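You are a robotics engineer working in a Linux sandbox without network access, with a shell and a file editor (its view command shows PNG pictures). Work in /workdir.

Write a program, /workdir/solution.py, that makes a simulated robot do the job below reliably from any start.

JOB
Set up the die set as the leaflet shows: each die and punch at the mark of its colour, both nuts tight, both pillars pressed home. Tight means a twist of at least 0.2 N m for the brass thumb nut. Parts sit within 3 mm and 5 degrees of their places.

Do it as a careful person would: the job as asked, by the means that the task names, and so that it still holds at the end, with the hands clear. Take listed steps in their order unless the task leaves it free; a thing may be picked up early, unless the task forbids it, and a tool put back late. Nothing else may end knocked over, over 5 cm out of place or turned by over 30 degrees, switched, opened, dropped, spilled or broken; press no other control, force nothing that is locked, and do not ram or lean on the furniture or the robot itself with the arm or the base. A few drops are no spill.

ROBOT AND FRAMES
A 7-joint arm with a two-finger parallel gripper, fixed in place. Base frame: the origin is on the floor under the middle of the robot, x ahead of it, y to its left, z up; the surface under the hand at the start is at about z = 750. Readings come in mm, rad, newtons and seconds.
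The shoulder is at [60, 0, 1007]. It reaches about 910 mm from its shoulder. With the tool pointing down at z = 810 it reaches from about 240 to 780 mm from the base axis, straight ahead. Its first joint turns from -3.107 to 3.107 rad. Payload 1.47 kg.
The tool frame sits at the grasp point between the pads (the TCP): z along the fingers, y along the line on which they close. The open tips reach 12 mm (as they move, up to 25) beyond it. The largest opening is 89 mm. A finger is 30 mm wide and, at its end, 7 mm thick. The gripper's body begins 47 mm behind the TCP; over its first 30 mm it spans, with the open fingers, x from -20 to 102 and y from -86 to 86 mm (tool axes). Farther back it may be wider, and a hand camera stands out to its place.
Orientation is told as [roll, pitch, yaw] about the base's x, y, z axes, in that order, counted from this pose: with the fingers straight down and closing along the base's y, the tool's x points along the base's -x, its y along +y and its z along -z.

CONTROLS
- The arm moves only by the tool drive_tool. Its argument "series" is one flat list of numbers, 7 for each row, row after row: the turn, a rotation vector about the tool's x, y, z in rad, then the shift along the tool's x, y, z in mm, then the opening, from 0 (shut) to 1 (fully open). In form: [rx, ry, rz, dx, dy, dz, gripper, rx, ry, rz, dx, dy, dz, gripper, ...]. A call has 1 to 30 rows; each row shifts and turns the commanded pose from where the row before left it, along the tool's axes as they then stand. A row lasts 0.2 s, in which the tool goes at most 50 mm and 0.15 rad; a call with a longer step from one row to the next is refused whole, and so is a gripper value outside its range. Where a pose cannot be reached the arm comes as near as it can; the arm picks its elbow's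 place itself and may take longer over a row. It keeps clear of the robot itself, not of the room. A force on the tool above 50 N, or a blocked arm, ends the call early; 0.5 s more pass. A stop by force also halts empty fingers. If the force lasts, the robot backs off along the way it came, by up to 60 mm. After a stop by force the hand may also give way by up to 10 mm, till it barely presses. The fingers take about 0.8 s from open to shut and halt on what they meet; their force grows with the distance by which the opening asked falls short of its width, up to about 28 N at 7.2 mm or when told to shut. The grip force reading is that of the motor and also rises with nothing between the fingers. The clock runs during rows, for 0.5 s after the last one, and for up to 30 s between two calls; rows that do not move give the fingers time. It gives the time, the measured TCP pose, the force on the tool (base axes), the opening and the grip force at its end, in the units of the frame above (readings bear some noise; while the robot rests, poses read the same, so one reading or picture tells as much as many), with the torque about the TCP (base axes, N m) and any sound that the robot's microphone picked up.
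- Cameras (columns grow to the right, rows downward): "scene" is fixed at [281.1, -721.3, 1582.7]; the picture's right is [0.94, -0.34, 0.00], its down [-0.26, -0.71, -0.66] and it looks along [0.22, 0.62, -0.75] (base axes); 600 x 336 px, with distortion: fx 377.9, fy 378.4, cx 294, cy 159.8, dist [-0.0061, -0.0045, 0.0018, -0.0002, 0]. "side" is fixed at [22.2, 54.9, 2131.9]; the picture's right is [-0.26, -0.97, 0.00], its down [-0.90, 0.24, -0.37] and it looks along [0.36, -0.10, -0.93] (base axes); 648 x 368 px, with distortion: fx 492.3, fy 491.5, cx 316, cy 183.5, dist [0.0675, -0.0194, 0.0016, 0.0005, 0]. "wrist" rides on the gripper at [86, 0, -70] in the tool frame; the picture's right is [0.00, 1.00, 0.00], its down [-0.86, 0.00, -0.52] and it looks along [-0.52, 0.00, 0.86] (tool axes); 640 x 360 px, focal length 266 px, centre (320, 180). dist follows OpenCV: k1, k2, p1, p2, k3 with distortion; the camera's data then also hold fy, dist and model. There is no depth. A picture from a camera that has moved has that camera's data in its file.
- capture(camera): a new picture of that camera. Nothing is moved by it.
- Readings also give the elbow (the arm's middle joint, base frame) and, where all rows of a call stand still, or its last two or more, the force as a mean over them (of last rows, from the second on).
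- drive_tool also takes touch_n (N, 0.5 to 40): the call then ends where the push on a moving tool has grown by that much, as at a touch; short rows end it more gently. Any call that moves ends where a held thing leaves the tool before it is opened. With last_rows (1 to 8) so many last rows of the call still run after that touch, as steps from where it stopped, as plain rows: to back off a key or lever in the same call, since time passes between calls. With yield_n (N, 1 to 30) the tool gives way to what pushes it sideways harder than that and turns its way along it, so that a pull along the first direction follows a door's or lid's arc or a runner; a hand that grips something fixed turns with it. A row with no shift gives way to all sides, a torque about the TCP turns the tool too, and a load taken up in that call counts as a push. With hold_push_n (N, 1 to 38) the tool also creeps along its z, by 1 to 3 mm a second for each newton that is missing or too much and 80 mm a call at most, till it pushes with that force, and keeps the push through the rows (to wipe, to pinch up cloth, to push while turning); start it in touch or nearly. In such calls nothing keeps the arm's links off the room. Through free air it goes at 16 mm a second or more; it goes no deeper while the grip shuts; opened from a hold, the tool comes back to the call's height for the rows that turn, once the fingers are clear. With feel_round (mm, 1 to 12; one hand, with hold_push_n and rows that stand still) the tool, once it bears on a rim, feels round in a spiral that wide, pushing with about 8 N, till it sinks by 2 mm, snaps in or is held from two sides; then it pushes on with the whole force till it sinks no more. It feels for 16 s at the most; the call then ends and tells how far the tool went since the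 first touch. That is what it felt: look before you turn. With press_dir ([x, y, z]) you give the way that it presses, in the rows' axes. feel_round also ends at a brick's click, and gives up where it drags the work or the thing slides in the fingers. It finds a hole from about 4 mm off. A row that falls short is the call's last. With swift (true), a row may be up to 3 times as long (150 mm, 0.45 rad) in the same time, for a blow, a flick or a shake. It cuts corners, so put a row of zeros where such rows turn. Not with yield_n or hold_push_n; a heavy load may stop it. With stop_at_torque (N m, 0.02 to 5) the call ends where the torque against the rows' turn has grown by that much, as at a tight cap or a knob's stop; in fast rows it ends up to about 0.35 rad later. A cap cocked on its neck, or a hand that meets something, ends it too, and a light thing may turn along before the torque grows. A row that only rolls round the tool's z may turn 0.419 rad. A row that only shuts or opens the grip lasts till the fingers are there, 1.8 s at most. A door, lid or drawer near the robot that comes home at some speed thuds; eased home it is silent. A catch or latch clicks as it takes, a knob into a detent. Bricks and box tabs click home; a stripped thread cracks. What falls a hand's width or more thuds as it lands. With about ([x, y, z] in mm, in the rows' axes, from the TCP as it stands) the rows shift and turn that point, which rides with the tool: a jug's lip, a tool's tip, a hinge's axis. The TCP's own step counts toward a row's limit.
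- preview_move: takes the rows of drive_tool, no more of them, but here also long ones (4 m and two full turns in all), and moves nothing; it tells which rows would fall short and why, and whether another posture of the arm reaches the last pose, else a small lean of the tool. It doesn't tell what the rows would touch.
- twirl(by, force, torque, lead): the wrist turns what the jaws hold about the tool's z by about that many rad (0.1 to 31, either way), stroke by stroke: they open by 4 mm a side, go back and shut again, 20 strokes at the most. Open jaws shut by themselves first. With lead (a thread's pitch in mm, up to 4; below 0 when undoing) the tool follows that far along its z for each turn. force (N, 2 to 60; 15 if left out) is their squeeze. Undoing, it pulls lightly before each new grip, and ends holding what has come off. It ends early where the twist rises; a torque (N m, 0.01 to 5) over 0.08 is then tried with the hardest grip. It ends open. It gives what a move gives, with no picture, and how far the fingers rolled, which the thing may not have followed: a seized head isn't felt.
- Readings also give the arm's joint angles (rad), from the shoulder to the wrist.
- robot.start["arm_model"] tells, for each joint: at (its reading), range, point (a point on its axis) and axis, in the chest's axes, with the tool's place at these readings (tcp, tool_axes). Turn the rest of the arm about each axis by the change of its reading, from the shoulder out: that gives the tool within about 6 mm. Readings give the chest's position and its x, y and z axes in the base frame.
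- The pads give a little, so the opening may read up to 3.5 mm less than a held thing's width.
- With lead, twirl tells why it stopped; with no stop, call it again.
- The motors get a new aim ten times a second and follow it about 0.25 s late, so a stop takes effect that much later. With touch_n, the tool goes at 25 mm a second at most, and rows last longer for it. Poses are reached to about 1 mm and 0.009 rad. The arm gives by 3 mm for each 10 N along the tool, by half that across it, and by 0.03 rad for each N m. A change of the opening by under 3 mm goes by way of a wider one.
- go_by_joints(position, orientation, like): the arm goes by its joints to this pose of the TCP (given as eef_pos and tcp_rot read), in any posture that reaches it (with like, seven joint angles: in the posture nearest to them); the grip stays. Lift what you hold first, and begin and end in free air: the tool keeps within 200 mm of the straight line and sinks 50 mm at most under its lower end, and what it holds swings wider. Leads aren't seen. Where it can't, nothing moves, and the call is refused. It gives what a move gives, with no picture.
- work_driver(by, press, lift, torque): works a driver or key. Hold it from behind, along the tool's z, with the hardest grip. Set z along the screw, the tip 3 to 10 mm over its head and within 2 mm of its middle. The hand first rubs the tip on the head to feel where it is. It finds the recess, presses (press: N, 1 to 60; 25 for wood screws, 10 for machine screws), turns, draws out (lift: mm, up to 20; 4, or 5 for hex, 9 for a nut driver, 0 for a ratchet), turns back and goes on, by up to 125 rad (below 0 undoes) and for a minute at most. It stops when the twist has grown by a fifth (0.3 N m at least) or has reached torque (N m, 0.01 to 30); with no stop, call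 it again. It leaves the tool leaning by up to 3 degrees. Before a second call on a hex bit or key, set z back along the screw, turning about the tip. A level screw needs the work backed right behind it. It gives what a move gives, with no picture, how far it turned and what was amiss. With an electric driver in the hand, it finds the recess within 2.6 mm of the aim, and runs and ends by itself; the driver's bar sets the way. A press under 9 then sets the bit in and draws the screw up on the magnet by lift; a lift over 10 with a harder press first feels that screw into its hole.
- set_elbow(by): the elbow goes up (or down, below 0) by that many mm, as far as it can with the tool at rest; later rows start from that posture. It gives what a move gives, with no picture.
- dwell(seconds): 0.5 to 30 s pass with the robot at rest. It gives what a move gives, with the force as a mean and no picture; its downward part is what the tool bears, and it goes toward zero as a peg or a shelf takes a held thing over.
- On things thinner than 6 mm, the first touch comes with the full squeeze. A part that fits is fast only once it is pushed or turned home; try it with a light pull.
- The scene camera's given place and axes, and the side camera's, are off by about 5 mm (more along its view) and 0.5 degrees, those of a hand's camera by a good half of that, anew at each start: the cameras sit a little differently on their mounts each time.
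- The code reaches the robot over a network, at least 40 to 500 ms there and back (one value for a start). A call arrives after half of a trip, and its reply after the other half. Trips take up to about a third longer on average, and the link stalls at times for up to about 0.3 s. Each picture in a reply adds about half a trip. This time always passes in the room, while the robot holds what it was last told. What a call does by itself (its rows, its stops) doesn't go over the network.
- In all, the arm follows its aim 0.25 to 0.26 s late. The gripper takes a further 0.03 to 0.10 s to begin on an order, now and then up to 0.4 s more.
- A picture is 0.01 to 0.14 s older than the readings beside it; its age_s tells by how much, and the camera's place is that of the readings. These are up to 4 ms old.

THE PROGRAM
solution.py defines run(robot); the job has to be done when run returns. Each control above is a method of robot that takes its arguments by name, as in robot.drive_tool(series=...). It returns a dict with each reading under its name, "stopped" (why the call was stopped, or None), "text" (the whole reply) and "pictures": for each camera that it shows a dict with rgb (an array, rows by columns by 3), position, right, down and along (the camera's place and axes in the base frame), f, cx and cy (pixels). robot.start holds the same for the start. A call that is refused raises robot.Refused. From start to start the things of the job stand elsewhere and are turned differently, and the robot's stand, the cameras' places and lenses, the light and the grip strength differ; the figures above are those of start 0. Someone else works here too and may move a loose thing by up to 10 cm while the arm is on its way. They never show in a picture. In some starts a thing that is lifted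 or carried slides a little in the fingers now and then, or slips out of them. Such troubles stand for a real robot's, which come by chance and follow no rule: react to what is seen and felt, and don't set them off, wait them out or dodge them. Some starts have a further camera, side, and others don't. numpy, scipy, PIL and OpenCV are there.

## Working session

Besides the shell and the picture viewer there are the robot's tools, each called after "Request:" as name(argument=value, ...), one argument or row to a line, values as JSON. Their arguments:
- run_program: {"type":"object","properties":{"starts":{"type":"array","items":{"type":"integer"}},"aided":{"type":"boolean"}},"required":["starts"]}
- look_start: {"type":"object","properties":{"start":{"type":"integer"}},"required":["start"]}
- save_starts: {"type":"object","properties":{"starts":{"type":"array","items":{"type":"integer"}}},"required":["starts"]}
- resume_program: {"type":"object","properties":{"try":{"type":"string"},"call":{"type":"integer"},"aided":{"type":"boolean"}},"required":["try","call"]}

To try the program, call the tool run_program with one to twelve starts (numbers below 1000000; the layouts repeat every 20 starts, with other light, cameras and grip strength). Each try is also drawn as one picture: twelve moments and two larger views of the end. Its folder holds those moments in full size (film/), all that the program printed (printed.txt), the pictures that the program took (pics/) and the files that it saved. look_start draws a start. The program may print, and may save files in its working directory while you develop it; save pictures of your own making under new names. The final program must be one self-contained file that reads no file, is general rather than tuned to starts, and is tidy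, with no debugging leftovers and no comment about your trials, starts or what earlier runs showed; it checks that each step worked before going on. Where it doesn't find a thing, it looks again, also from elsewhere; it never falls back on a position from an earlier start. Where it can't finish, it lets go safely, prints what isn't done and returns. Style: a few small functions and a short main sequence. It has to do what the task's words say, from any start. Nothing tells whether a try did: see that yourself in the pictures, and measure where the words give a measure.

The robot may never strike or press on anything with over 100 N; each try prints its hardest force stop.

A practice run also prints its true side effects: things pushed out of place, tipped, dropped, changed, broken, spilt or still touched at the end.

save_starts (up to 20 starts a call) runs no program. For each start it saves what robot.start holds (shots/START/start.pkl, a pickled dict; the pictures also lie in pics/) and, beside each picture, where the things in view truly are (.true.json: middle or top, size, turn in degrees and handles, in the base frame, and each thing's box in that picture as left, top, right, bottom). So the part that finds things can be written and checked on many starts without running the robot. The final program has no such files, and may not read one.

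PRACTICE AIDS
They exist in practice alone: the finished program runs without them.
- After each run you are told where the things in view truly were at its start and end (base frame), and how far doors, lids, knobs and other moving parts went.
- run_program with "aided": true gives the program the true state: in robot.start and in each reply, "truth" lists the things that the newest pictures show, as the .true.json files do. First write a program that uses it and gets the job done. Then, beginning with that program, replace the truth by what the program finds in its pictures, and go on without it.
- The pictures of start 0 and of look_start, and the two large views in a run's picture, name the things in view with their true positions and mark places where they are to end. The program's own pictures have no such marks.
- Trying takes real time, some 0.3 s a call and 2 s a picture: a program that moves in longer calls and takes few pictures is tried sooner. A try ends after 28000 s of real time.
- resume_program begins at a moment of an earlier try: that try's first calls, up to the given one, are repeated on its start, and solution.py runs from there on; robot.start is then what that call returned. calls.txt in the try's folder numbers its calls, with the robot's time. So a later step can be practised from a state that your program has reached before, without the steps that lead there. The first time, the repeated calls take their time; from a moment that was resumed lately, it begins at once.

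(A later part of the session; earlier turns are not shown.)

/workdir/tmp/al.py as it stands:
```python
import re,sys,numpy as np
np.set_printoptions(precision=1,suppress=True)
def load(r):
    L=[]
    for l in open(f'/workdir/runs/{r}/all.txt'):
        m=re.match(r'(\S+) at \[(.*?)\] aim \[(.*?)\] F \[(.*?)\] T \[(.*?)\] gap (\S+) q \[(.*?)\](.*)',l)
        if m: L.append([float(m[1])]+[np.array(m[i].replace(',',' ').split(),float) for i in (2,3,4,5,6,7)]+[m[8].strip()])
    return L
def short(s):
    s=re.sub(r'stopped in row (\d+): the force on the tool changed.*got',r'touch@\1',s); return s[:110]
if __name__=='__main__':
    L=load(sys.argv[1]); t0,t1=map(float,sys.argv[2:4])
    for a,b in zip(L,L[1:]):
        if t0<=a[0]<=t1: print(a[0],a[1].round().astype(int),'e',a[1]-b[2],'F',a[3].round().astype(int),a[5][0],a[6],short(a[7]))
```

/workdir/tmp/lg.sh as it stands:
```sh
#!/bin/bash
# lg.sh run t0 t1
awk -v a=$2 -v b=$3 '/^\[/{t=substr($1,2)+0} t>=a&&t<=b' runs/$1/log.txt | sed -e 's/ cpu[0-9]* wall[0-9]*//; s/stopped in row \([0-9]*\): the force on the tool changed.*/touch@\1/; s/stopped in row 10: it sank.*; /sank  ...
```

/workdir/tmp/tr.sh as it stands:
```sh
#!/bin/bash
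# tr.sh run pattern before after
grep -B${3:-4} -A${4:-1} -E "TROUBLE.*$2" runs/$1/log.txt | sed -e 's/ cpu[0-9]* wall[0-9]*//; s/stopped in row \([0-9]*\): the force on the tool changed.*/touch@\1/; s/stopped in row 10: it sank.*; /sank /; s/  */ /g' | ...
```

```bash
cd /workdir && cat dev/p5_plan.py dev/p6_cell.py
```

```text
# ---------------------------------------------------------------- planning

@lru_cache(64)
def hand_points(gap):
    """Points of the fingers, tips first, and of the rest of the hand, in the tool's frame."""
    def steps(a, b):
        return np.linspace(a, b, int(abs(b - a) / 12) + 2)
    fingers = [box(np.linspace(-15, 15, 7), side * (gap / 2 + np.linspace(0, thick, 3)), [tip_reach(gap) - back])
               for back in range(0, 56, 3) for side in (1, -1)
               for thick in [7.5 if back < 18 else 12.5 if back < 39 else 19]]
    knuckles = box(steps(-18, 18), steps(-gap / 2 - 40, gap / 2 + 40), (-33, -55, -75))
    camera = apply(CAMERA, box(steps(-14, 14), steps(-14, 14), (2, -12, -26)))
    rod, plug = np.linspace((40, 0, -115), (80, 0, -80), 6), box((-53, -42), steps(-22, 22), steps(-82, -132))
    barrel = [CIRCLE * ((38, 54, 0) if z > -190 else 60) + (6, 0, z) for z in steps(-85, -300)]
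    return np.vstack(fingers), np.vstack([knuckles, camera, rod, plug, *barrel])


class Room:
    """Rates tool poses by the arm's strain and by how near the hand comes to things."""

    def __init__(self, arm, parts):
        self.arm, self.relief = arm, Relief(parts)
        self.grown = {r: cv2.dilate(self.relief.top, cv2.getStructuringElement(cv2.MORPH_ELLIPSE, (2 * r + 1,) * 2))
                      for r in (1, 2, 4, 7, 14)}

    def headroom(self, points, *radii):
        """For each radius, the least height of the points over whatever stands that near them."""
        cells = self.relief.cells(points)
        return np.array([(points[..., 2] - self.grown[radius][cells]).min(-1) for radius in radii])

    def crowding(self, points, radii, easy, least):
        close, *wider = self.headroom(points, *radii)
        return ramp(-close, -easy, -least) + sum(0.7 * (room < least) for room in wider)

    def rate(self, tools, gap, cost=0.0, limit=np.inf, level=True):
        """Adds what each tool pose costs, up to the limit. Only level jaws can come down round a part."""
        fingers, body = hand_points(gap)
        terms = (lambda T: ramp(np.arccos(np.clip(-T[:, 2, 2], -1, 1)), 0.5, 1.15) + ramp(abs(T[:, 2, 1]) * level, 0, 0.33),
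                 lambda T: self.crowding(apply(T, fingers[:42]), [1], 3, 1.2) + 0.03 * (1 - T[:, 0, 0]),
                 lambda T: self.arm.strain(np.array([T, shift(0, 0, 100) @ T])).max(0),
                 lambda T: self.crowding(apply(T, fingers), (1, 2, 4, 7), 1.3, 1.2),
                 lambda T: self.crowding(apply(T, body), (7, 14), 12, 3))
        cost = cost + np.zeros(len(tools))
        for term in terms:
            live = cost < limit
            if live.any():
                cost[live] += term(tools[live])
        return cost

    def roomy_spots(self, near):
        """Two level places on the board or the table, well away from everything and not far from a point."""
        spots = box(range(-270, -90, 10), range(-300, 340, 10), [0])
        spots[:, 2] = self.relief.under(spots)
        bumps = cv2.morphologyEx(self.relief.top, cv2.MORPH_GRADIENT, np.ones((3, 3)))
        space = ndimage.distance_transform_edt((bumps == 0) & (self.relief.top <= BOARD))[self.relief.cells(spots)]
        merit = np.minimum(space, 55) - 0.03 * abs(norm(spots - near, axis=1) - 100) + 0.03 * spots[:, 0]
        first = spots[merit.argmax()]
        return [shift(*first), shift(*spots[np.argmax(merit - 20 * (norm(spots - first, axis=1) < 150))])]

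    def raised(self, T, height):
        """The way up from pose T to this height; past 100 mm it draws in as far as the arm needs."""
        rise = max(0, height - T[2, 3])
        inward = -unit((self.arm.kit @ T)[:3, 3] * (1, 1, 0))
        tops = np.array([shift(*inward * draw + rise * Z) @ T for draw in range(0, 150, 10)])
        return [shift(0, 0, min(rise, 100)) @ T, tops[np.isfinite(self.arm.strain(tops)).argmax()]]

    def route(self, A, B, points):
        """The way up from A, and down to B, that takes these points of the hand well over everything."""
        for height in range(80, 400, 15):
            up, down = self.raised(A, height), self.raised(B, height)[::-1]
            across = inv(self.arm.kit) @ glide(self.arm.kit @ up[1], self.arm.kit @ down[0], 10)
            swept = apply(np.array([up[1], *across]), points)
            if self.headroom(swept, 14).min() > 16 and swept[..., 2].min() > 80:
                break
        return up, down


@lru_cache(None)
def grasps(shape):
    """The ways to grip a shape, as (cost, the tool's pose in the shape's frame, width), best first."""
    found = []
    for radius, low, high, _ in [(shape.slab[0], 0, 12, None)] if shape.slab else shape.drums:
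        middle, reach = max((low + high) / 2, high - 18), tip_reach(2 * radius)
        axis = np.outer(np.arange(low + 0.25, high, 0.5), Z)
        wider = shape.points[abs(shape.points[:, 0]) > radius + 1]
        for pitch, x, depth in product(np.radians(range(-180, 180, 5)), range(-12, 13, 3), (-2, 0, 2, 4, 6, 8, 11)):
            G = shift(0, 0, middle) @ hand_down(np.pi / 2) @ turn(Y * pitch) @ shift(-x, 0, depth - reach)
            held, in_the_way = (np.sum((abs(p[:, 0]) < 15 + margin) & (p[:, 2] < reach + margin)) / 2
                                for p, margin in ((apply(inv(G), axis), -1.3), (apply(inv(G), wider), 2.5)))
            if held >= 3.5 and not in_the_way:
                loose = ((16 if shape.height > 60 else 7) / held) ** 2
                found.append((loose + abs(pitch) + abs(x) / 20 + depth / 50 + 2 * (radius < shape.radius), G, 2 * radius))
    for x, depth in () if shape.long else product(range(-10, 11, 5), (0, 3, 6)):
        by_the_ends = shift(0, 0, shape.height / 2) @ turn(X * np.pi / 2) @ shift(-x, 0, depth - tip_reach(shape.height))
        found.append((5 + abs(x) / 20 - depth / 5, by_the_ends, shape.height))
    return sorted(found, key=lambda grasp: grasp[0])


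@dataclass
class Plan:
    """Where the tool takes a part and where it leaves it, how it holds it, and how deep the part goes in."""
    cost: float = np.inf
    take: np.ndarray = None
    leave: np.ndarray = None
    grasp: np.ndarray = None
    width: float = 0
    depth: float = 0
    final: bool = False


def improve(best, room, part, goals, handicap):
    """The cheapest plan that leaves the part at one of these goals, if it beats the best so far."""
    shape = part.shape
    spins = np.array([turn(Z * a) for a in np.radians(range(0, 360, 180 if shape.slab else 10))])
    pose = part.pose if shape.slab else part.pose @ turn(Z * np.arctan2(part.pose[2, 1], part.pose[2, 0]))
    poses = [pose] + [pose @ shift(0, 0, shape.height) @ turn(Y * np.pi)] * shape.reversible
    asides = [0] if shape.long else [0, 2, -2] + [4, -4] * int(abs(pose[2, 2]) < 0.5)
    starts, start_costs = map(np.array, zip(*[(T @ spin @ shift(aside, 0, 0), 0.5 * abs(aside))
                                              for T, spin, aside in product(poses, spins, asides)]))
    ends, end_costs, depths = map(np.array, zip(*[
        (shift(0, 0, drop) @ T @ spin, 0.3 * drop, depth - drop) for T in goals
        for depth in -room.headroom(apply(T, shape.points), 2) for drop in np.arange(0, np.clip(depth - 6, 4, 10), 3)
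        for spin in spins]))
    for cost, G, width in grasps(shape):
        if handicap + cost < best.cost:
            take = room.rate(starts @ G, width + 7, handicap + cost + start_costs, best.cost)
            if take.min() < best.cost:
                total = room.rate(ends @ G, width + 5, take.min() + end_costs, best.cost)
                end = total.argmin()
                if total[end] < best.cost:
                    best = Plan(total[end] - 0.2, starts[take.argmin()] @ G, ends[end] @ G, G, width, depths[end], not handicap)
    return best


def make_plan(room, part, aside=False):
    """A plan that seats the part or else brings it to a roomy place, upright or on its side."""
    shape, spots = part.shape, room.roomy_spots(part.head)
    racked = [shift(x, y, BOARD) for x, y in RACK_HOLES if room.headroom(np.array([[x, y, 40]]), 14) > 0]
    standing = racked if part.kind == "punch" else spots
    tipped = [turn(X * side * (np.pi / 2 - shape.lying_tilt)) @ shift(0, 0, -shape.height / 2) for side in (1, -1)]
    lying = [spot @ shift(0, 0, -shape.lowest(T)) @ T for spot in spots for T in tipped]
    seats = [] if aside else [shift(0, 0, THREAD * (part.kind == "nut")) @ part.goal]
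    plan = Plan()
    for goals, handicap in ((seats, 0), (standing, 3 + 2 * part.stops), ([] if shape.slab else lying, 7 + 4 * part.stops)):
        goals = [T for T in goals if not handicap or apart(shape, T, part.pose) > 10]
        plan = improve(plan, room, part, goals, handicap) if goals else plan
    return plan if plan.width else None


def plan_roll(room, part):
    """Where the shut fingers come down on a lying part, and the stroke that rolls it out of a tight spot."""
    across = unit(np.cross(Z, part.pose[:3, 2]))
    way = min((across, -across), key=lambda way: room.grown[7][room.relief.cells(part.head + np.outer(range(8, 30), way))].sum())
    leans = [0 * X, *(0.15 * CIRCLE[::2]), *(0.3 * CIRCLE[::2])]
    tools, costs, strokes = map(np.array, zip(*[
        (shift(*part.head + ahead * way) @ turn(lean) @ hand_down(np.arctan2(way[1], way[0]) + yaw)
         @ shift(0, 0, -tip_reach(0) - part.shape.radius), 0.4 * ahead + 3 * norm(lean), 2 * (12 - ahead) * way)
        for ahead, lean, yaw in product((0, 3, 6), leans, (0, np.pi))]))
    costs = room.rate(tools, 0, costs)
    if np.isinf(costs.min()) or abs(part.pose[2, 2]) > 0.5:
        raise Trouble("there is no room to grip it")
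    return tools[costs.argmin()], strokes[costs.argmin()]


# ---------------------------------------------------------------- looking round

PLAIN, FAIR, DOUBTFUL = 0.7, 0.55, 0.45  # shares of a shape's edges that a fit must explain


class Bench:
    """The arm, the parts and what is known of where they are."""

    def __init__(self, robot):
        self.arm, self.parts, self.leaflet = Arm(robot), [], Part("leaflet", "paper", None, done=True)

    def others(self, *without):
        return [p for p in self.parts if p not in without and p.pose is not None]

    def travel(self, goal, opening, part=None, held=None, tolerance=0):
        """Takes the tool up, across and down to the goal; with a part in the fingers, more gently."""
        arm, load = self.arm, [apply(held, part.shape.points[::3])] if part else []
        points = np.vstack([*hand_points(round(max(arm.gap, opening))), *load])
        up, down = Room(arm, self.others(part)).route(arm.wanted, goal, points)
        arm.move(*up, down[0], step=25 if part else 40)
        arm.mind_posture()
        arm.opening = opening
        if not arm.move(*down, goal, step=20, touch=12 if part else None):
            raise Trouble("it met something on the way down")
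        arm.true_up(tolerance)

    def snap(self):
        return View(self.arm, self.arm.robot.capture(camera="wrist")["pictures"]["wrist"])

    def look(self, point, distance, outward=0.0, leftward=0.0, roll=0.0):
        """A view of the point from above, slanting as asked, or from as near there as the arm can get."""
        room = Room(self.arm, self.others())
        x, y, _ = apply(self.arm.kit, np.array(point))[0] - SHOULDER
        ahead = np.arctan2(y, x)
        upright = hand_down(np.pi + ahead + roll) @ turn(0.36 * Y) @ CAMERA
        upright[:3, 3] = 0
        choices = box(range(0, 200, 20), np.arange(-0.8, 1.3, 0.1), [0])
        slants = unit(Z + np.outer(outward - choices[:, 1], heading(ahead)) + leftward * heading(ahead + np.pi / 2))
        tools = np.array([shift(*point + (distance + back) * slant) @ swing(Z, slant) @ upright @ inv(CAMERA)
                          for back, slant in zip(choices[:, 0], slants)])
        cost = abs(choices) @ (0.02, 5, 0) + room.rate(shift(0, 0, -25) @ tools, 10, level=False)
        if np.isinf(cost.min()):
            raise Trouble("the place is out of sight")
        self.travel(tools[cost.argmin()], 10, tolerance=3)
        return self.snap()

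    def overview(self, offset=0):
        rows = ((70, 0, range(-360, 500, 160)), (-100, 0.1, range(440, -400, -200)), (-250, 0.3, range(-300, 500, 170)))
        return [self.look(np.array([x - offset / 2, y + offset, 0]), 300, slant) for x, slant, ys in rows for y in ys]

    def close_views(self, point, colour, distance=200):
        views = []
        for slant in ((0.1, 0.5), (-0.5, 0), (0.1, -0.5), (0.5, 0), (-0.4, -0.5), (-0.4, 0.5)):
            if sum(view.sees(point, colour) for view in views) < 3:
                views.append(self.look(point, distance, *slant))
        return views

    def find_kit(self):
        """Finds the base by its marks and measures it; gives the marks' colours and views of the whole table."""
        arm = self.arm
        arm.home()
        for x, y, slant in ((0, 0, 0), (0, 150, 0.2), (0, -150, 0.2), (-120, 0, 0.3), (80, 0, -0.2)):
            view = self.look(np.array([x, y, 0]), 370, slant)
            kit, colours = find_marks(view)
            if colours:
                break
        else:
            raise Trouble("the die base is not to be seen")
        arm.kit = arm.kit @ kit
        self.parts = [Part("pillar", "dark", None, on_foot(hole)) for hole in STAND_HOLES]
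        ways = ((0.3, 0, 0), (-0.1, -0.3, -1.9), (-0.3, 0, 0), (-0.1, 0.3, 1.9))
        views = [view] + [self.look(np.array([-38, 0, BASE_TOP]), 200, *way) for way in ways] + self.overview()
        score = calibrate(arm, base_shape(colours), views)
        log("kit", arm.kit[:3, 3], rotvec(arm.kit) * 1000, colours, round(score, 2))  # dev
        if score < DOUBTFUL:
            raise Trouble("the die base could not be measured")
        return colours, views

    def survey(self):
        """Finds the kit, the leaflet and the parts; gives the leaflet's steps."""
        colours, views = self.find_kit()
        steps = leaflet(colours)
        self.leaflet.pose = find_leaflet(views)
        self.parts = [self.leaflet] + [part for step in steps for part in step]
        self.locate(views)
        return steps

    def locate_round(self, parts, views):
        """Shares out the lumps of one colour among these parts, after a closer look at those in doubt."""
        def fits(spot, views):
            return {kind: best_fit(SHAPES[kind], colour, resting_poses(SHAPES[kind], spot), views) for kind in {p.kind for p in parts}}

        def ranked(spots):
            """Best first, without the poor ones and those that repeat a better one."""
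            kept = []
            for found in sorted(spots, key=lambda found: -max(score for score, _ in found.values())):
                kind = max(found, key=lambda kind: found[kind][0])
                score, head = found[kind][0], apply(found[kind][1], SHAPES[kind].head * Z)[0]
                if score > 0.3 and all(norm(head - other) > 17 for other in known + [spot[1] for spot in kept]):
                    kept.append((score > PLAIN and sum(s > score - 0.12 for s, _ in found.values()) == 1, head, found))
            return kept
        colour, known = parts[0].colour, [p.head for p in self.others(*parts)]
        lumps = find_lumps(views, colour, Relief(self.others(*parts)))[:len(parts) + (12 if colour == "dark" else 3)]
        spots = ranked([fits(lump, views) for lump in lumps])[:len(parts) + 2]
        log("  lumps", colour, [(h.round().tolist(), {k: round(float(s), 2) for k, (s, _) in f.items()}) for _, h, f in spots])  # dev
        checked = [found for plain, _, found in spots if plain]
        for plain, head, _ in spots:
            if not plain and sum(max(s for s, _ in found.values()) > 0.58 for *_, found in ranked(checked)) < len(parts):
                checked.append(fits(head, self.close_views(head, colour)))
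                log("   close", head.round(), {k: round(float(s), 2) for k, (s, _) in checked[-1].items()})  # dev
        spots = [found for *_, found in ranked(checked)]
        scores = np.array([[found[part.kind][0] for found in spots] for part in parts])
        for i, j in zip(*linear_sum_assignment(scores, maximize=True)):
            if scores[i, j] > max(DOUBTFUL, scores[:, j].max() - 0.1):
                parts[i].pose = spots[j][parts[i].kind][1]

    def locate_plate(self, part, views, guesses=()):
        """The pose of a plate, found by its long sides."""
        bars = find_bars(views, *part.shape.slab[:2], Relief(self.others(part)))
        score, T = best_of(part.shape, [*guesses, *(T @ shift(0, 0, -12) for T in bars)], views)
        log("  bar", part, round(score, 2))  # dev
        return T if score > DOUBTFUL else None

    def locate_pillar(self, part, views, guesses=()):
        """The pose of a pillar: where it is guessed, else in the stand, else standing or lying anywhere."""
        relief = Relief(self.others(part))

        def standing(spots):
            return [on_foot(spot) for spot in spots if relief.free(np.array([*spot[:2], 100]))]

        def rounds():
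            yield guesses, DOUBTFUL
            yield standing(STAND_HOLES), DOUBTFUL
            lying = [T @ turn(X * side * np.pi / 2) @ shift(0, 0, -55) for T in find_bars(views, 7, 55, relief) for side in (1, -1)]
            yield lying + standing([(0, y) for y in PILLAR_HOLES] + find_lumps(views, "dark", relief)), FAIR
        for poses, enough in rounds():
            score, T = best_of(part.shape, poses, views)
            log("  bar", part, round(score, 2))  # dev
            if T[2, 2] > 0.99 and score > enough:
                return on_foot(apply(T, part.shape.head * Z)[0])
            if score > FAIR:
                return T

    def locate_long(self, part, views, guesses=()):
        return (self.locate_plate if part.shape.slab else self.locate_pillar)(part, views, guesses)

    def locate(self, views):
        """Looks in these views for every part whose place is unknown."""
        lost = [part for part in self.parts if part.pose is None]
        for part in lost:
            if part.shape.long:
                part.pose = self.locate_long(part, views)
        for colour in (*HUES, "dark"):
            parts = [part for part in lost if part.colour == colour and not part.shape.long]
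            if parts:
                self.locate_round(parts, views)

    def measure(self, part):
        """The part's pose as seen from close by, or None if it is not where it was."""
        views = self.close_views(part.head, part.colour)
        if part.shape.long:
            return self.locate_long(part, views, [part.pose @ swing(Z, part.pose[2, :3]), part.pose])
        score, T = fit_round(part.shape, part.colour, part.head, views)
        log("  round", part, round(score, 2))  # dev
        return T if score > DOUBTFUL else None

    def inspect(self, part):
        """Measures the part; if it is not where it was, searches round there, then everywhere."""
        last = np.zeros(3) if part.pose is None else part.head * (1, 1, 0)
        for search in (lambda: self.close_views(last, "dark", 300), self.overview, lambda: self.overview(60), None):
            part.pose = None if part.pose is None else self.measure(part)
            if part.pose is not None:
                log_pose(self, part, "inspect")  # dev
                return
            if search:
                self.locate(search())
        raise Trouble("it is not to be found")

    def take_stock(self):
        """Finds again the loose parts that are no longer where they were, and doubts such placed ones."""
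        self.arm.home()
        views = self.overview(30)
        for part in self.others(self.leaflet):
            covered = Relief(self.others(part)).under(part.head) > part.head[2]
            if not (part.done and covered) and not still_there(part, views):
                log("GONE", part)  # dev
                part.pose, part.done = part.pose if part.done else None, False
        self.locate(views)
```

```bash
cd /workdir && tmp/tr.sh 023_start63 "pillar" 12 2 | head -90
```

```text
 down 1202.7 [ 0.5 -0.1 7.7] F [ 0.8 0. -4. ] gap 13.5 touch@11
 bar pillar 0.65
[1219s p107] pillar inspect [ 1.1 121.8 20. ] tilt 0
 pressed True 1236.3 [ 3.1 0. -0.5] F [-0.5 0.6 0.2] gap 0.2 
 bar pillar 0.67
[1253s p110] pillar inspect [ 35.2 -314.6 12. ] tilt 0
 plan 0.9 w 14 pitch 20.0 lean 20.0 20.0 to [ 0. -122. 20.] 1.0
 at take 1261.0 [ 0.8 -0.2 -0.2] F [-1. -0.1 -0.3] gap 20.7 
 down 1273.5 [-0.2 -0.1 31. ] F [-0.1 -0.8 -1.6] gap 14.0 touch@5
 pushed 1277.0 [ 1.4 0.2 31.1] F [ 0.3 -0.3 0.2] gap 14.0 
 felt 1291.6 [-1.2 2.3 25.7] F [0.8 0.2 0.4] gap 14.0 
 felt 1309.7 [-1.1 1.6 22.3] F [ 0.6 -0.2 -0.2] gap 14.1 
TROUBLE pillar it would not go in
 trouble 1320.3 [ 31.7 -313. 149.7] F [ 0.7 -0.1 -0.5] gap 14.1 touch@4
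 bar pillar 0.11
 bar pillar 0.29
 bar pillar 0.48
 bar pillar 0
 bar pillar 0.28
 bar pillar 0.5
 bar pillar 0
 bar pillar 0.32
 bar pillar 0.5
 bar pillar 0
 bar pillar 0.29
 bar pillar 0.5
TROUBLE pillar it is not to be found
 trouble 1510.3 [-276.5 443.7 211.9] F [ 0. -0.3 -0.1] gap 10.1 
 bar pillar 0
--
 bar pillar 0
 bar pillar 0
 bar pillar 0.53
 bar pillar 0
 bar pillar 0.32
 bar pillar 0.53
 bar pillar 0
 bar pillar 0.27
 bar pillar 0.55
 bar pillar 0.42
 bar pillar 0.24
 bar pillar 0.47
TROUBLE pillar it is not to be found
 trouble 1776.1 [ 18.7 -312.2 115.5] F [-0. -0.1 -0.1] gap 10.1 
 bar pillar 0
 bar pillar 0
 bar pillar 0.53
 bar pillar 0
 bar pillar 0.32
 bar pillar 0.5
 bar pillar 0
 bar pillar 0.27
 bar pillar 0.54
TROUBLE pillar it is not to be found
 trouble 1946.1 [-277.3 444.1 211.8] F [-0. 0.1 0. ] gap 10.1 
 bar pillar 0
 bar pillar 0
 bar pillar 0.62
 bar pillar 0.28
 bar pillar 0
 bar pillar 0.49
 bar pillar 0
 bar pillar 0.31
 bar pillar 0.52
 bar pillar 0
 bar pillar 0.26
 bar pillar 0.46
TROUBLE pillar it is not to be found
 trouble 2140.9 [-277. 444.3 212.8] F [-0.2 -0.1 0.2] gap 10.1 
 bar pillar 0
--
 bar pillar 0
 bar pillar 0
 bar pillar 0.51
 bar pillar 0
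 bar pillar 0.29
 bar pillar 0.49
 bar pillar 0
 bar pillar 0.27
 bar pillar 0.57
 bar pillar 0.42
 bar pillar 0.24
 bar pillar 0.5
TROUBLE pillar it is not to be found
 trouble 2412.1 [ 18.8 -312.9 115.6] F [-0.2 -0.1 0.1] gap 10.1 
 bar pillar 0
 bar pillar 0
 bar pillar 0.52
 bar pillar 0
 bar pillar 0.3
```

```bash
cd /workdir && python3 tmp/al.py 023_start63 1252 1335 | cut -c1-260; ls runs/023_start63; ls runs/023_start63/film; cat tmp/pv.py
```

```text
1253.0 [ -30 -329  196] e [-0.1 -0.1  0.1] F [0 0 0] 10.0 [-0.9  0.7  0.1  1.1  0.4  1.1 -0.3] 
1255.9 [  30 -312  170] e [-0.7  0.7  0.3] F [1 0 0] 10.0 [-0.5  0.8 -0.1  1.1  0.1  0.9 -0.1] 
1257.5 [  30 -312  151] e [-0.7  0.2  0.2] F [0 0 0] 20.7 [-0.5  0.8 -0.1  1.1  0.1  0.8 -0.1] 
1258.4 [  31 -313  152] e [ 0.  -0.5  0.4] F [1 0 1] 20.7 [-0.5  0.8 -0.1  1.1  0.1  0.8 -0.1] 
1261.0 [  32 -312  111] e [ 0.8 -0.2 -0.2] F [-1  0  0] 20.7 [-0.5  0.9 -0.1  1.2  0.1  0.7 -0.1] 
1262.3 [  32 -312  111] e [ 0.7 -0.2 -0.1] F [0 1 1] 13.8 [-0.5  0.9 -0.1  1.2  0.1  0.7 -0.1] 
1264.0 [  32 -312  141] e [ 0.7  0.  -0.5] F [0 0 0] 14.0 [-0.5  0.8 -0.1  1.2  0.1  0.8 -0.1] 
1267.9 [  -3 -123  200] e [ 0.6  0.1 -0.5] F [ 0  1 -2] 14.0 [-0.6  0.4  0.2  1.7  0.2  0.8 -0.9] 
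1271.1 [  -3 -124  156] e [ 0.9 -0.2  2.8] F [0 1 3] 14.0 [-0.6  0.5  0.2  1.7  0.2  0.7 -0.9] 
1271.9 [  -3 -124  156] e [ 0.9 -0.2  2.8] F [0 0 3] 14.0 [-0.6  0.5  0.2  1.7  0.2  0.7 -0.9] 
1273.5 [  -4 -124  150] e [-0.1 -0.1  0.1] F [ 0 -1 -2] 14.0 [-0.6  0.5  0.2  1.7  0.2  0.7 -0.9] touch@5
1276.2 [  -2 -123  150] e [0. 0. 0.] F [-1  0  6] 14.0 [-0.6  0.5  0.2  1.7  0.2  0.7 -0.9] 
1277.0 [  -2 -123  150] e [0.  0.1 0. ] F [0 0 0] 14.0 [-0.6  0.5  0.2  1.7  0.2  0.7 -0.9] 
1290.8 [  -5 -121  145] e [0. 0. 0.] F [0 0 0] 14.0 [-0.6  0.5  0.2  1.8  0.2  0.7 -0.9] stopped in row 10: it sank and bears again, or is held from two sides; the commanded pose is now the measured 
1291.6 [  -5 -121  145] e [-0.1 -0.1  0. ] F [1 0 0] 14.0 [-0.6  0.5  0.2  1.8  0.2  0.7 -0.9] 
1308.8 [  -5 -122  141] e [0. 0. 0.] F [ 0 -1  7] 14.1 [-0.6  0.5  0.2  1.8  0.2  0.7 -0.9] ['the tool went since the first touch: [-0.2, -0.4, -3.4]']
1309.7 [  -5 -122  141] e [-0.1 -0.1  0. ] F [1 0 0] 14.1 [-0.6  0.5  0.2  1.8  0.2  0.7 -0.9] 
1311.3 [  -4 -122  172] e [ 0.3 -0.6  0.2] F [ 0  0 -1] 14.1 [-0.6  0.4  0.2  1.7  0.2  0.7 -0.9] ['heard: pop']
1314.8 [  30 -312  199] e [-0.5 -0.1 -1. ] F [ 1  0 -1] 14.1 [-0.5  0.8 -0.1  1.1  0.1  0.9 -0.1] 
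1318.0 [  30 -312  151] e [-0.7  0.4 -0.5] F [ 0 -1 -2] 14.1 [-0.5  0.8 -0.1  1.1  0.1  0.8 -0.1] 
1318.9 [  30 -312  151] e [-0.5  0.3  0. ] F [ 0  0 -1] 14.1 [-0.5  0.8 -0.1  1.1  0.1  0.8 -0.1] 
1320.3 [  32 -313  150] e [ 0.7 -0.8 -0.1] F [1 0 0] 14.1 [-0.5  0.8 -0.1  1.1  0.1  0.8 -0.1] touch@4
1321.5 [  32 -313  150] e [ 0.8 -0.7  0.2] F [0 0 0] 14.1 [-0.5  0.8 -0.1  1.1  0.1  0.8 -0.1] touch@3
1322.8 [  30 -313  150] e [-0.7 -0.7  0.2] F [0 0 0] 19.9 [-0.5  0.8 -0.1  1.1  0.1  0.8 -0.1] 
1325.0 [  31 -312  189] e [-0.4 -0.2 -0.1] F [0 0 0] 19.9 [-0.5  0.8 -0.1  1.1  0.1  0.9 -0.1] 
1327.5 [  13 -246  231] e [ 0.  -0.5  0.5] F [0 0 0] 19.9 [-0.1  0.6 -0.4  1.3 -0.4  1.   0.3] 
1328.4 [  14 -246  231] e [ 0.1 -0.7  0.7] F [1 0 0] 19.9 [-0.1  0.6 -0.4  1.3 -0.4  1.   0.3] 
1330.2 [  14 -246  231] e [ 0.1 -0.7  0.7] F [0 0 1] 10.1 [-0.1  0.6 -0.4  1.3 -0.4  1.   0.3] 
1333.2 [ -28 -274  228] e [0.2 0.7 0. ] F [1 1 0] 10.1 [-0.4  0.4 -0.1  1.8  0.1  0.5 -0.1] 
1334.6 [ -28 -274  228] e [ 0.2  0.6 -0.1] F [0 0 1] 10.1 [-0.4  0.4 -0.1  1.8  0.1  0.5 -0.1] 
all.txt
calls.txt
film
film.png
hand.pkl
log.txt
pics
printed.txt
solution.py
00_0s.png
01_51s.png
02_149s.png
03_245s.png
04_386s.png
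05_597s.png
06_1028s.png
07_1291s.png
08_1588s.png
09_1959s.png
10_2535s.png
11_3048s.png
# pv.py RUN t1 t2 ... : the n last captures up to each time (t:n)
import sys
from PIL import Image
r=sys.argv[1]; C=[l.split() for l in open(f'runs/{r}/calls.txt')]; import os; N=sorted(int(f.split('_')[0]) for f in os.listdir(f'runs/{r}/pics') if f.endswith('wrist.png'))[1:]; C=list(zip([float(c[1]) for c in C if c[3]=='capture'],N))
crop=(245,55,395,205)
ims=[]
for a in sys.argv[2:]:
    if a=='full': crop=(0,0,640,360); continue
    t,n=(a+':3').split(':')[:2]
    for _,k in [c for c in C if c[0]<=float(t)+1][-int(n):]:
        im=Image.open(f'runs/{r}/pics/{k:03d}_wrist.png').crop(crop); ims.append(im if crop[0]==0 else im.resize((450,450),Image.LANCZOS))
w,h=ims[0].size; c=3 if w<600 else 2
W=Image.new('RGB',(w*c,h*((len(ims)+c-1)//c)))
for k,im in enumerate(ims): W.paste(im,(k%c*w,k//c*h))
W.save('tmp/v.png')
```

```bash
cd /workdir && python3 tmp/pv.py 023_start63 full 1365:6
```

```text
(no output)
```

View /workdir/tmp/v.png

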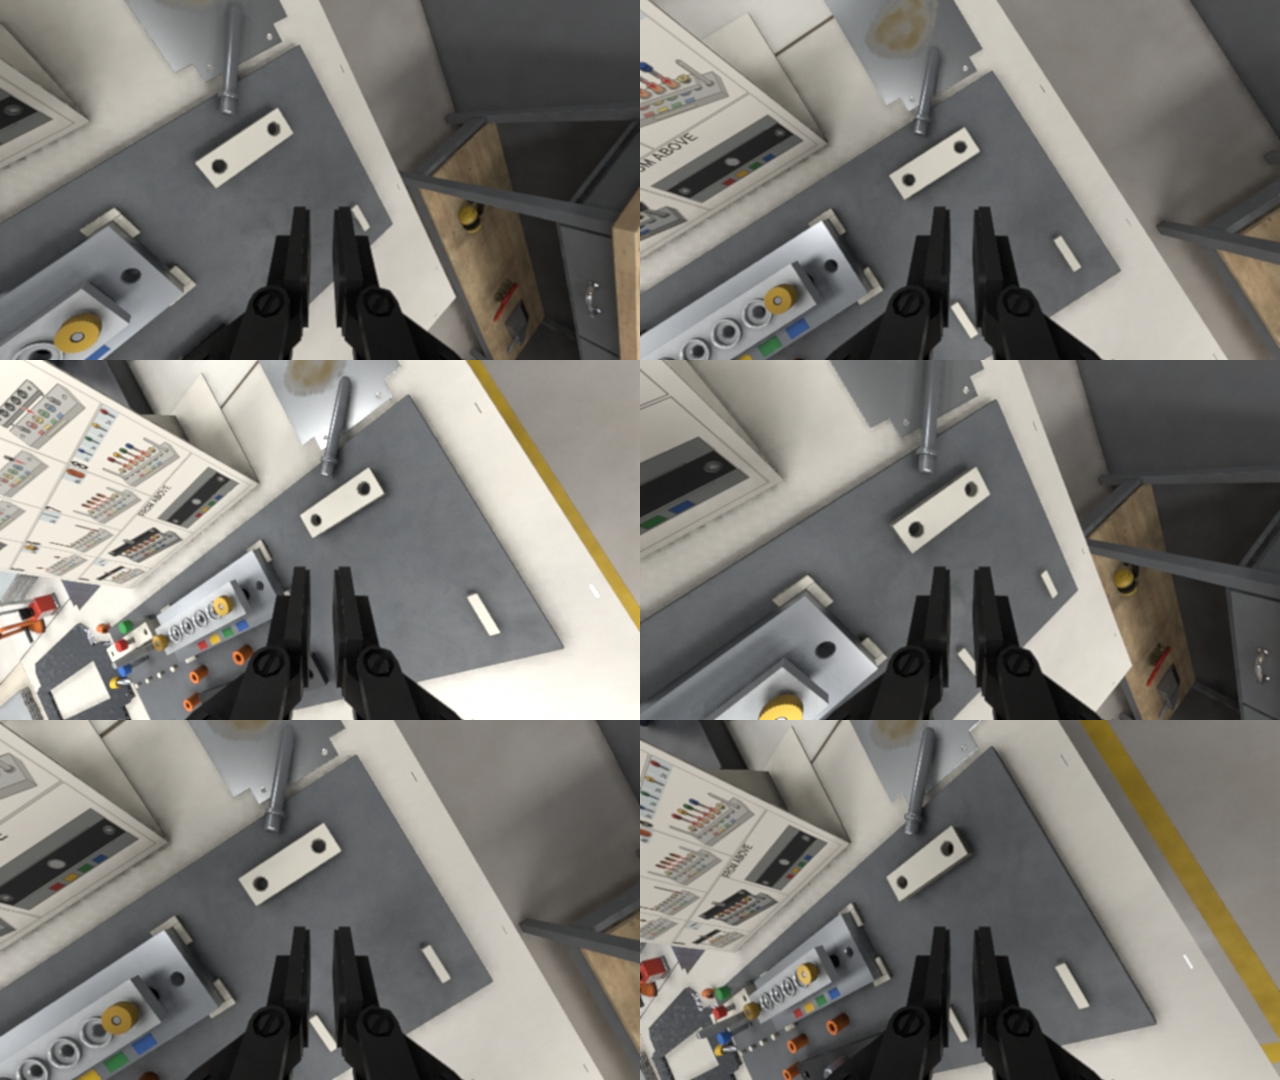

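View /workdir/runs/023_start63/film.png

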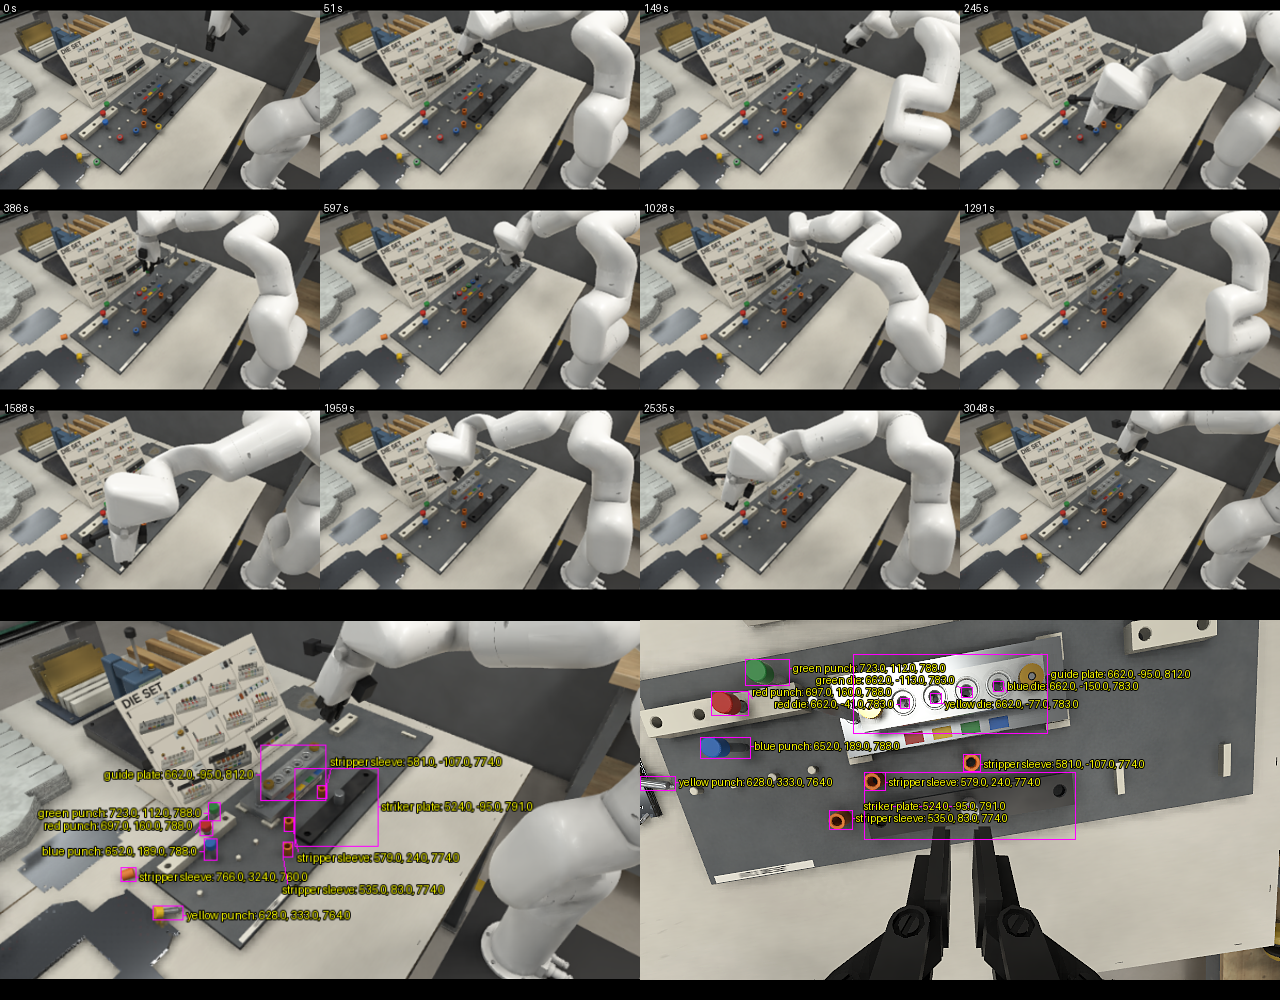

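```bash
cd /workdir && tmp/tr.sh 023_start72 "pillar" 8 1 | head -70; cat dev/x_log.py
```

```text
 twirl 0.3 1458.6 [ 0.5 -0.4 1.2] F [ 0.1 -0.2 -0.4] gap 38.7 ['fingers rolled: 19.024']
 twirl 0.3 1476.1 [ 1. -0.2 1.9] F [ 0. -0. 0.1] gap 38.2 the twist at the wrist rose to the torque asked for ['fingers rolled: 0.035']
 round nut 0.83
[1497s p118] nut inspect [ -0. -87.8 66.2] tilt 0
 bar pillar 0.71
[1514s p121] pillar inspect [ 35. -244.8 12. ] tilt 0
 plan 0.6 w 14 pitch 5.0 lean 5.0 5.0 to [ -0. 122. 20.] 1.0
 at take 1524.7 [-1.2 1. 0.6] F [ 0.3 -0.8 -0.6] gap 20.4 
TROUBLE pillar it met something on the way down
 trouble 1535.6 [ -2.6 123.6 200.7] F [-0.2 0.5 -1.5] gap 0.1 touch@3
--
 bar pillar 0.65
[1603s p130] pillar inspect [114.9 127.6 18.2] tilt 90
 roll [ -8.2 -16. 0. ] 1621.5 [ 0.5 0.4 -0.7] F [0.4 0.4 0.4] gap 0.0 touch@15
 rolled 1625.5 [-5.8 -8.3 -1.2] F [1.1 1.5 1.6] gap 0.0 
 bar pillar 0.38
 bar pillar 0
 bar pillar 0.64
[1645s p133] pillar inspect [102.4 8.5 9.9] tilt 90
TROUBLE pillar there is no room to grip it
 trouble 1644.9 [ 8.3 86.2 151. ] F [-0.2 -0.2 -0.1] gap 9.9 
--
 roll [-18. -0. 0.] 1812.6 [-0.9 0.5 -4.3] F [ 0.9 0.6 -1.3] gap 0.0 
 rolled 1816.7 [-16.1 0.5 -6.8] F [0.9 0.5 0.9] gap 0.0 
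 bar pillar 0.32
 bar pillar 0
 bar pillar 0.59
[1834s p158] pillar inspect [ 21.1 173.4 18.3] tilt 90
 plan 10.5 w 14 pitch 95.0 lean 5.0 5.0 to [-120. 302. 21.9] 0.0
 at take 1854.7 [1. 3.2 6.4] F [1. 0. 0.6] gap 21.5 touch@10
TROUBLE pillar the fingers met something
 trouble 1854.7 [ 95.3 135.5 47.7] F [1. 0. 0.6] gap 21.5 touch@10
--
 roll [ -8.2 -16. 0. ] 1982.4 [-0.1 0.7 -0.8] F [-1. -0.1 0.9] gap 0.0 touch@15
 rolled 1986.4 [-5.8 -8.6 -0.9] F [ 0. 1.1 -0.4] gap 0.0 
 bar pillar 0.44
 bar pillar 0
 bar pillar 0.7
[2004s p170] pillar inspect [98.1 26.5 21.9] tilt 90
 plan 10.7 w 14 pitch 90.0 lean 10.0 0.0 to [-100. -332. 21.9] 0.0
 at take 2020.2 [-1. -0.2 0.9] F [-0.4 -0.4 -0.5] gap 20.4 
TROUBLE pillar the grip missed
 trouble 2023.4 [ 93.3 -59.9 45.6] F [-0.2 0. -0. ] gap 20.8 
--
 roll [11.6 21. -0. ] 2062.3 [-0.5 -0.4 -2.3] F [-0.1 -0.7 0.8] gap 0.0 touch@15
 rolled 2066.3 [ 8.5 6. -2.4] F [ 0.1 -0.6 1. ] gap 0.0 
 bar pillar 0.45
 bar pillar 0
 bar pillar 0.6
[2085s p176] pillar inspect [99.4 48.6 21.5] tilt 80
 plan 3.2 w 14 pitch 50.0 lean 31.0 50.0 to [ -0. 122. 20.] 1.0
 at take 2100.6 [ 1.7 0.2 -0.2] F [-0.4 0.9 -0.4] gap 20.7 
TROUBLE pillar the grip missed
 trouble 2104.0 [ 92.2 -45.1 52.5] F [0.1 0.2 0.1] gap 20.5 
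--
 bar pillar 0.23
 bar pillar 0.53
 bar pillar 0
 bar pillar 0.29
 bar pillar 0.5
 bar pillar 0
 bar pillar 0.27
 bar pillar 0.52
TROUBLE pillar it is not to be found
 trouble 2427.4 [-276.9 443.8 212.1] F [-0.1 0.5 -0.6] gap 9.9 
--
 bar pillar 0
 bar pillar 0.57
 bar pillar 0.5
 bar pillar 0

import pickle,time
LOG=open('log.txt','a')
np.set_printoptions(precision=1,suppress=True,linewidth=200)
T0=time.time()
def log(*a): print(*a,file=LOG,flush=True)
TRUTH=[];HAND=[]
def _snap(self):
    r=self.arm.robot.capture(camera="wrist"); TRUTH[:]=r.get('truth',[]); _snap.n+=1; _snap.r=dict(eef_pos=self.arm.reply["eef_pos"]); _snap.pic={k:v for k,v in r['pictures']['wrist'].items() if k!='rgb'}
    return View(self.arm,r["pictures"]["wrist"])
_snap.n=0
Bench.snap=_snap
def _true(b,part,T):
    c=apply(T,Z*{'guide plate':8}.get(part.kind,part.shape.height/2))[0]
    L=[(apply(inv(b.arm.kit),np.array(t['centre']))[0]-c,t) for t in TRUTH if part.kind in t['name']]
    tilt=round(np.degrees(np.arccos(T[2,2].clip(-1,1))))
    if not L: return f'tilt {tilt}'
    e,t=min(L,key=lambda l:norm(l[0])); return f'tilt {tilt} true{e} {t["tilt"]}'
def log_pose(b,part,tag): log(f'[{b.arm.reply["t"]:.0f}s p{_snap.n} cpu{time.process_time():.0f} wall{time.time()-T0:.0f}]',part,tag,part.pose[:3,3],_true(b,part,part.pose))
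def log_held(b,part,held):
    if not HAND: HAND.append((0,0,0,0,b.arm.kit,b.arm.mount,_snap.r,_snap.pic)); pickle.dump(HAND,open('hand.pkl','wb'))
    if TRUTH: b.snap(); log('  in hand gap',b.arm.gap,_true(b,part,b.arm.pose@held))
def log_arm(a,tag,ref):
    r=a.reply; log('  ',tag,r['t'],(a.pose-ref)[:3,3],'F',np.array(r.get('mean force',a.force)),'gap',a.gap,(r['stopped'] or '')[:70],[l for l in r['text'].split('\n') if l.startswith(('heard','fingers rolled','the tool'))] or '')
def log_plan(part,p): log('  plan %.1f'%p.cost,'w',p.width,'pitch',np.degrees(np.arccos(-p.grasp[2,2])).round(),'lean',*[np.degrees(np.arccos(-T[2,2].clip(-1,1))).round() for T in (p.take,p.leave)],'to',(p.leave@inv(p.grasp))[:3,3],(p.leave@inv(p.grasp))[2,2].round(1))
ALL=open('all.txt','a')
_read=Arm.read
def _rd(self,r):
    _read(self,r)
    print(r['t'],'at',self.pose[:3,3],'aim',self.wanted[:3,3] if hasattr(self,'aim') else '','F',np.array(self.force),'T',r['ft_torque'],'gap',self.gap,'q',np.array(r['joint angles']),(r.get('stopped') or '')[:150],[l for l in r['text'].split('\n') if l.startswith(('heard','fingers rolled','the tool'))] or '',file=ALL,flush=True)
    return r
Arm.read=_rd
```

```bash
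cd /workdir && grep -n -A22 "def seen_in_hand" tmp/dev_bak18/p7_job.py; cat dev/rv.py; cat dev/build.sh
```

```text
8:def seen_in_hand(bench, part, held):
9-    """The part's pose in the tool's frame as one picture shows it, and how well that fits."""
10-    tool = bench.arm.pose
11-    play = np.array([[*8 * tool[:3, 0], 0, 0, 0], [*8 * tool[:3, 2], 0, 0, 0], [0, 0, 0, *0.5 * tool[:3, 1]]])
12-    T, score = fit(part.shape, part.colour, tool @ held, [bench.snap()], play, (6, 4, 3, 2, 1.5, 1.5))
13-    log_held(bench, part, held, inv(tool) @ T, score)  # dev
14-    return inv(tool) @ T, score
15-
16-
17-def pick(bench, part, plan):
18-    """Grips the part; gives its pose in the tool's frame."""
19-    arm = bench.arm
20-    arm.opening = plan.width + 7
21-    bench.travel(drawn_back(plan.take, 45))
22-    T, score = fit(part.shape, part.colour, part.pose, [bench.snap()], LEVEL)
23-    log("  before grip", round(score, 2), (T - part.pose)[:3, 3])  # dev
24-    if score < 0.1 or apart(part.shape, T, part.pose) > 3.5:
25-        raise Trouble("it has moved")
26-    arm.move(plan.take, step=4.5, touch=5)
27-    log_arm(arm, "at take", plan.take)  # dev
28-    if norm((arm.pose - plan.take)[:3, 3]) > 3.5:
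29-        raise Trouble("the fingers met something")
30-    arm.grip(0)
# replay the views of a run:  R=Run('018_start56'); R.views(t,n)
import sys,os,json; sys.path.insert(0,'/workdir/tmp')
import off
from off import *
import al
class Run:
    def __init__(s,r):
        s.r=r; s.a=Fake(); H=pickle.load(open(f'/workdir/runs/{r}/hand.pkl','rb')); s.a.kit,s.a.mount=H[0][4:6]; s.H=H
        C=[l.split() for l in open(f'/workdir/runs/{r}/calls.txt')]
        N=sorted(int(f.split('_')[0]) for f in os.listdir(f'/workdir/runs/{r}/pics') if f.endswith('wrist.png'))[1:]
        s.C=list(zip([float(c[1]) for c in C if c[3]=='capture'],N)); s.L=al.load(r)
    def view(s,i):
        t,k=s.C[i]; f=f'/workdir/runs/{s.r}/pics/{k:03d}_wrist'; p=json.load(open(f+'.json')); p['rgb']=np.array(Image.open(f+'.png').convert('RGB'))
        row=[l for l in s.L if l[0]<=t+0.01][-1]; s.a.gap=row[5][0]
        if not hasattr(s,'bias'):
            h=s.H[0]; R=np.transpose([h[7][k] for k in("right","down","along")]); s.bias=np.array(h[6]['eef_pos'])-R@inv(CAMERA)[:3,3]-h[7]['position']
        R=np.transpose([p[k] for k in("right","down","along")]); s.a.measured=shift(*np.array(p['position'])+s.bias+R@inv(CAMERA)[:3,3])
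        return View(s.a,p)
    def views(s,t,n=3):
        return [s.view(i) for i in [i for i,c in enumerate(s.C) if c[0]<=t+1][-n:]]
#!/bin/bash
# build.sh final | dev | x_NAME
cd /workdir
if [ "$1" = final ]; then cat dev/p[0-9]*.py | grep -v '# dev$' > solution.py
elif [ "$1" = dev ]; then cat dev/p[0-9]*.py dev/x_log.py > solution.py
else cat dev/p[0-9]*.py dev/x_log.py dev/$1.py > solution.py; fi
python3 -m py_compile solution.py && wc -l solution.py; rm -rf __pycache__
```

```bash
cd /workdir && python3 tmp/al.py 023_start72 1520 1545 | cut -c1-260; tmp/lg.sh 023_start72 1514 1860; python3 tmp/pv.py 023_start72 full 1603:3 1645:3
```

```text
1520.6 [  33 -244  152] e [-1.   0.1  0.4] F [0 0 0] 20.4 [-0.2  0.7 -0.3  1.2  0.2  1.1 -0.1] 
1521.7 [  34 -244  152] e [-0.2  0.7 -0.5] F [ 0 -1  0] 20.4 [-0.2  0.7 -0.3  1.2  0.2  1.1 -0.1] 
1524.7 [  33 -243  113] e [-1.2  1.   0.6] F [ 0 -1 -1] 20.4 [-0.2  0.8 -0.3  1.3  0.2  1.  -0.1] 
1526.2 [  33 -243  113] e [-1.2  0.9  0.6] F [0 0 0] 14.1 [-0.2  0.8 -0.3  1.3  0.2  1.  -0.1] 
1528.8 [  33 -245  142] e [-0.5 -0.7 -0.2] F [ 0  0 -2] 13.5 [-0.2  0.8 -0.3  1.2  0.2  1.1 -0.1] 
1533.7 [ -3 123 204] e [0.1 0.8 3.6] F [0 0 1] 11.5 [ 0.3  0.4 -0.1  1.5  0.   1.1  0.2] 
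1535.6 [ -3 124 201] e [0.1 1.6 0.7] F [ 0  0 -2] 0.1 [ 0.3  0.4 -0.1  1.5  0.   1.1  0.2] touch@3
1538.1 [ -3 121 243] e [-0.1 -1.1  2.9] F [0 0 1] 0.1 [ 0.3  0.4 -0.1  1.5  0.   1.2  0.2] 
1541.1 [-55 160 286] e [ 0.1 -0.6  1.8] F [0 0 0] 0.1 [ 0.5  0.2 -0.1  1.7 -0.5  1.1  0.4] 
1543.0 [-55 160 286] e [ 0.3 -0.6  1.8] F [0 0 0] 9.8 [ 0.5  0.2 -0.1  1.7 -0.5  1.1  0.4] 
[1514s p121] pillar inspect [ 35. -244.8 12. ] tilt 0
 plan 0.6 w 14 pitch 5.0 lean 5.0 5.0 to [ -0. 122. 20.] 1.0
 at take 1524.7 [-1.2 1. 0.6] F [ 0.3 -0.8 -0.6] gap 20.4 
TROUBLE pillar it met something on the way down
 bar pillar 0.18
 bar pillar 0
 bar pillar 0.51
 bar pillar 0
 bar pillar 0
 bar pillar 0.58
 bar pillar 0.32
 bar pillar 0
 bar pillar 0.65
[1603s p130] pillar inspect [114.9 127.6 18.2] tilt 90
 roll [ -8.2 -16. 0. ] 1621.5 [ 0.5 0.4 -0.7] F [0.4 0.4 0.4] gap 0.0 touch@15
 rolled 1625.5 [-5.8 -8.3 -1.2] F [1.1 1.5 1.6] gap 0.0 
 bar pillar 0.38
 bar pillar 0
 bar pillar 0.64
[1645s p133] pillar inspect [102.4 8.5 9.9] tilt 90
TROUBLE pillar there is no room to grip it
 bar pillar 0.43
 bar pillar 0
 bar pillar 0.63
[1758s p152] pillar inspect [115.4 127.4 18.7] tilt 90
 roll [-10.7 -21.5 0. ] 1775.4 [ 0.7 -0.2 -0.9] F [-0.6 -0.1 -0.8] gap 0.2 touch@15
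 rolled 1779.3 [-7.8 -7.4 -2.2] F [1. 1.3 1.1] gap 0.2 
 bar pillar 0.37
 bar pillar 0
 bar pillar 0.66
[1798s p155] pillar inspect [100.8 21.8 15.2] tilt 90
 roll [-18. -0. 0.] 1812.6 [-0.9 0.5 -4.3] F [ 0.9 0.6 -1.3] gap 0.0 
 rolled 1816.7 [-16.1 0.5 -6.8] F [0.9 0.5 0.9] gap 0.0 
 bar pillar 0.32
 bar pillar 0
 bar pillar 0.59
[1834s p158] pillar inspect [ 21.1 173.4 18.3] tilt 90
 plan 10.5 w 14 pitch 95.0 lean 5.0 5.0 to [-120. 302. 21.9] 0.0
 at take 1854.7 [1. 3.2 6.4] F [1. 0. 0.6] gap 21.5 touch@10
TROUBLE pillar the fingers met something
 bar pillar 0.73
```

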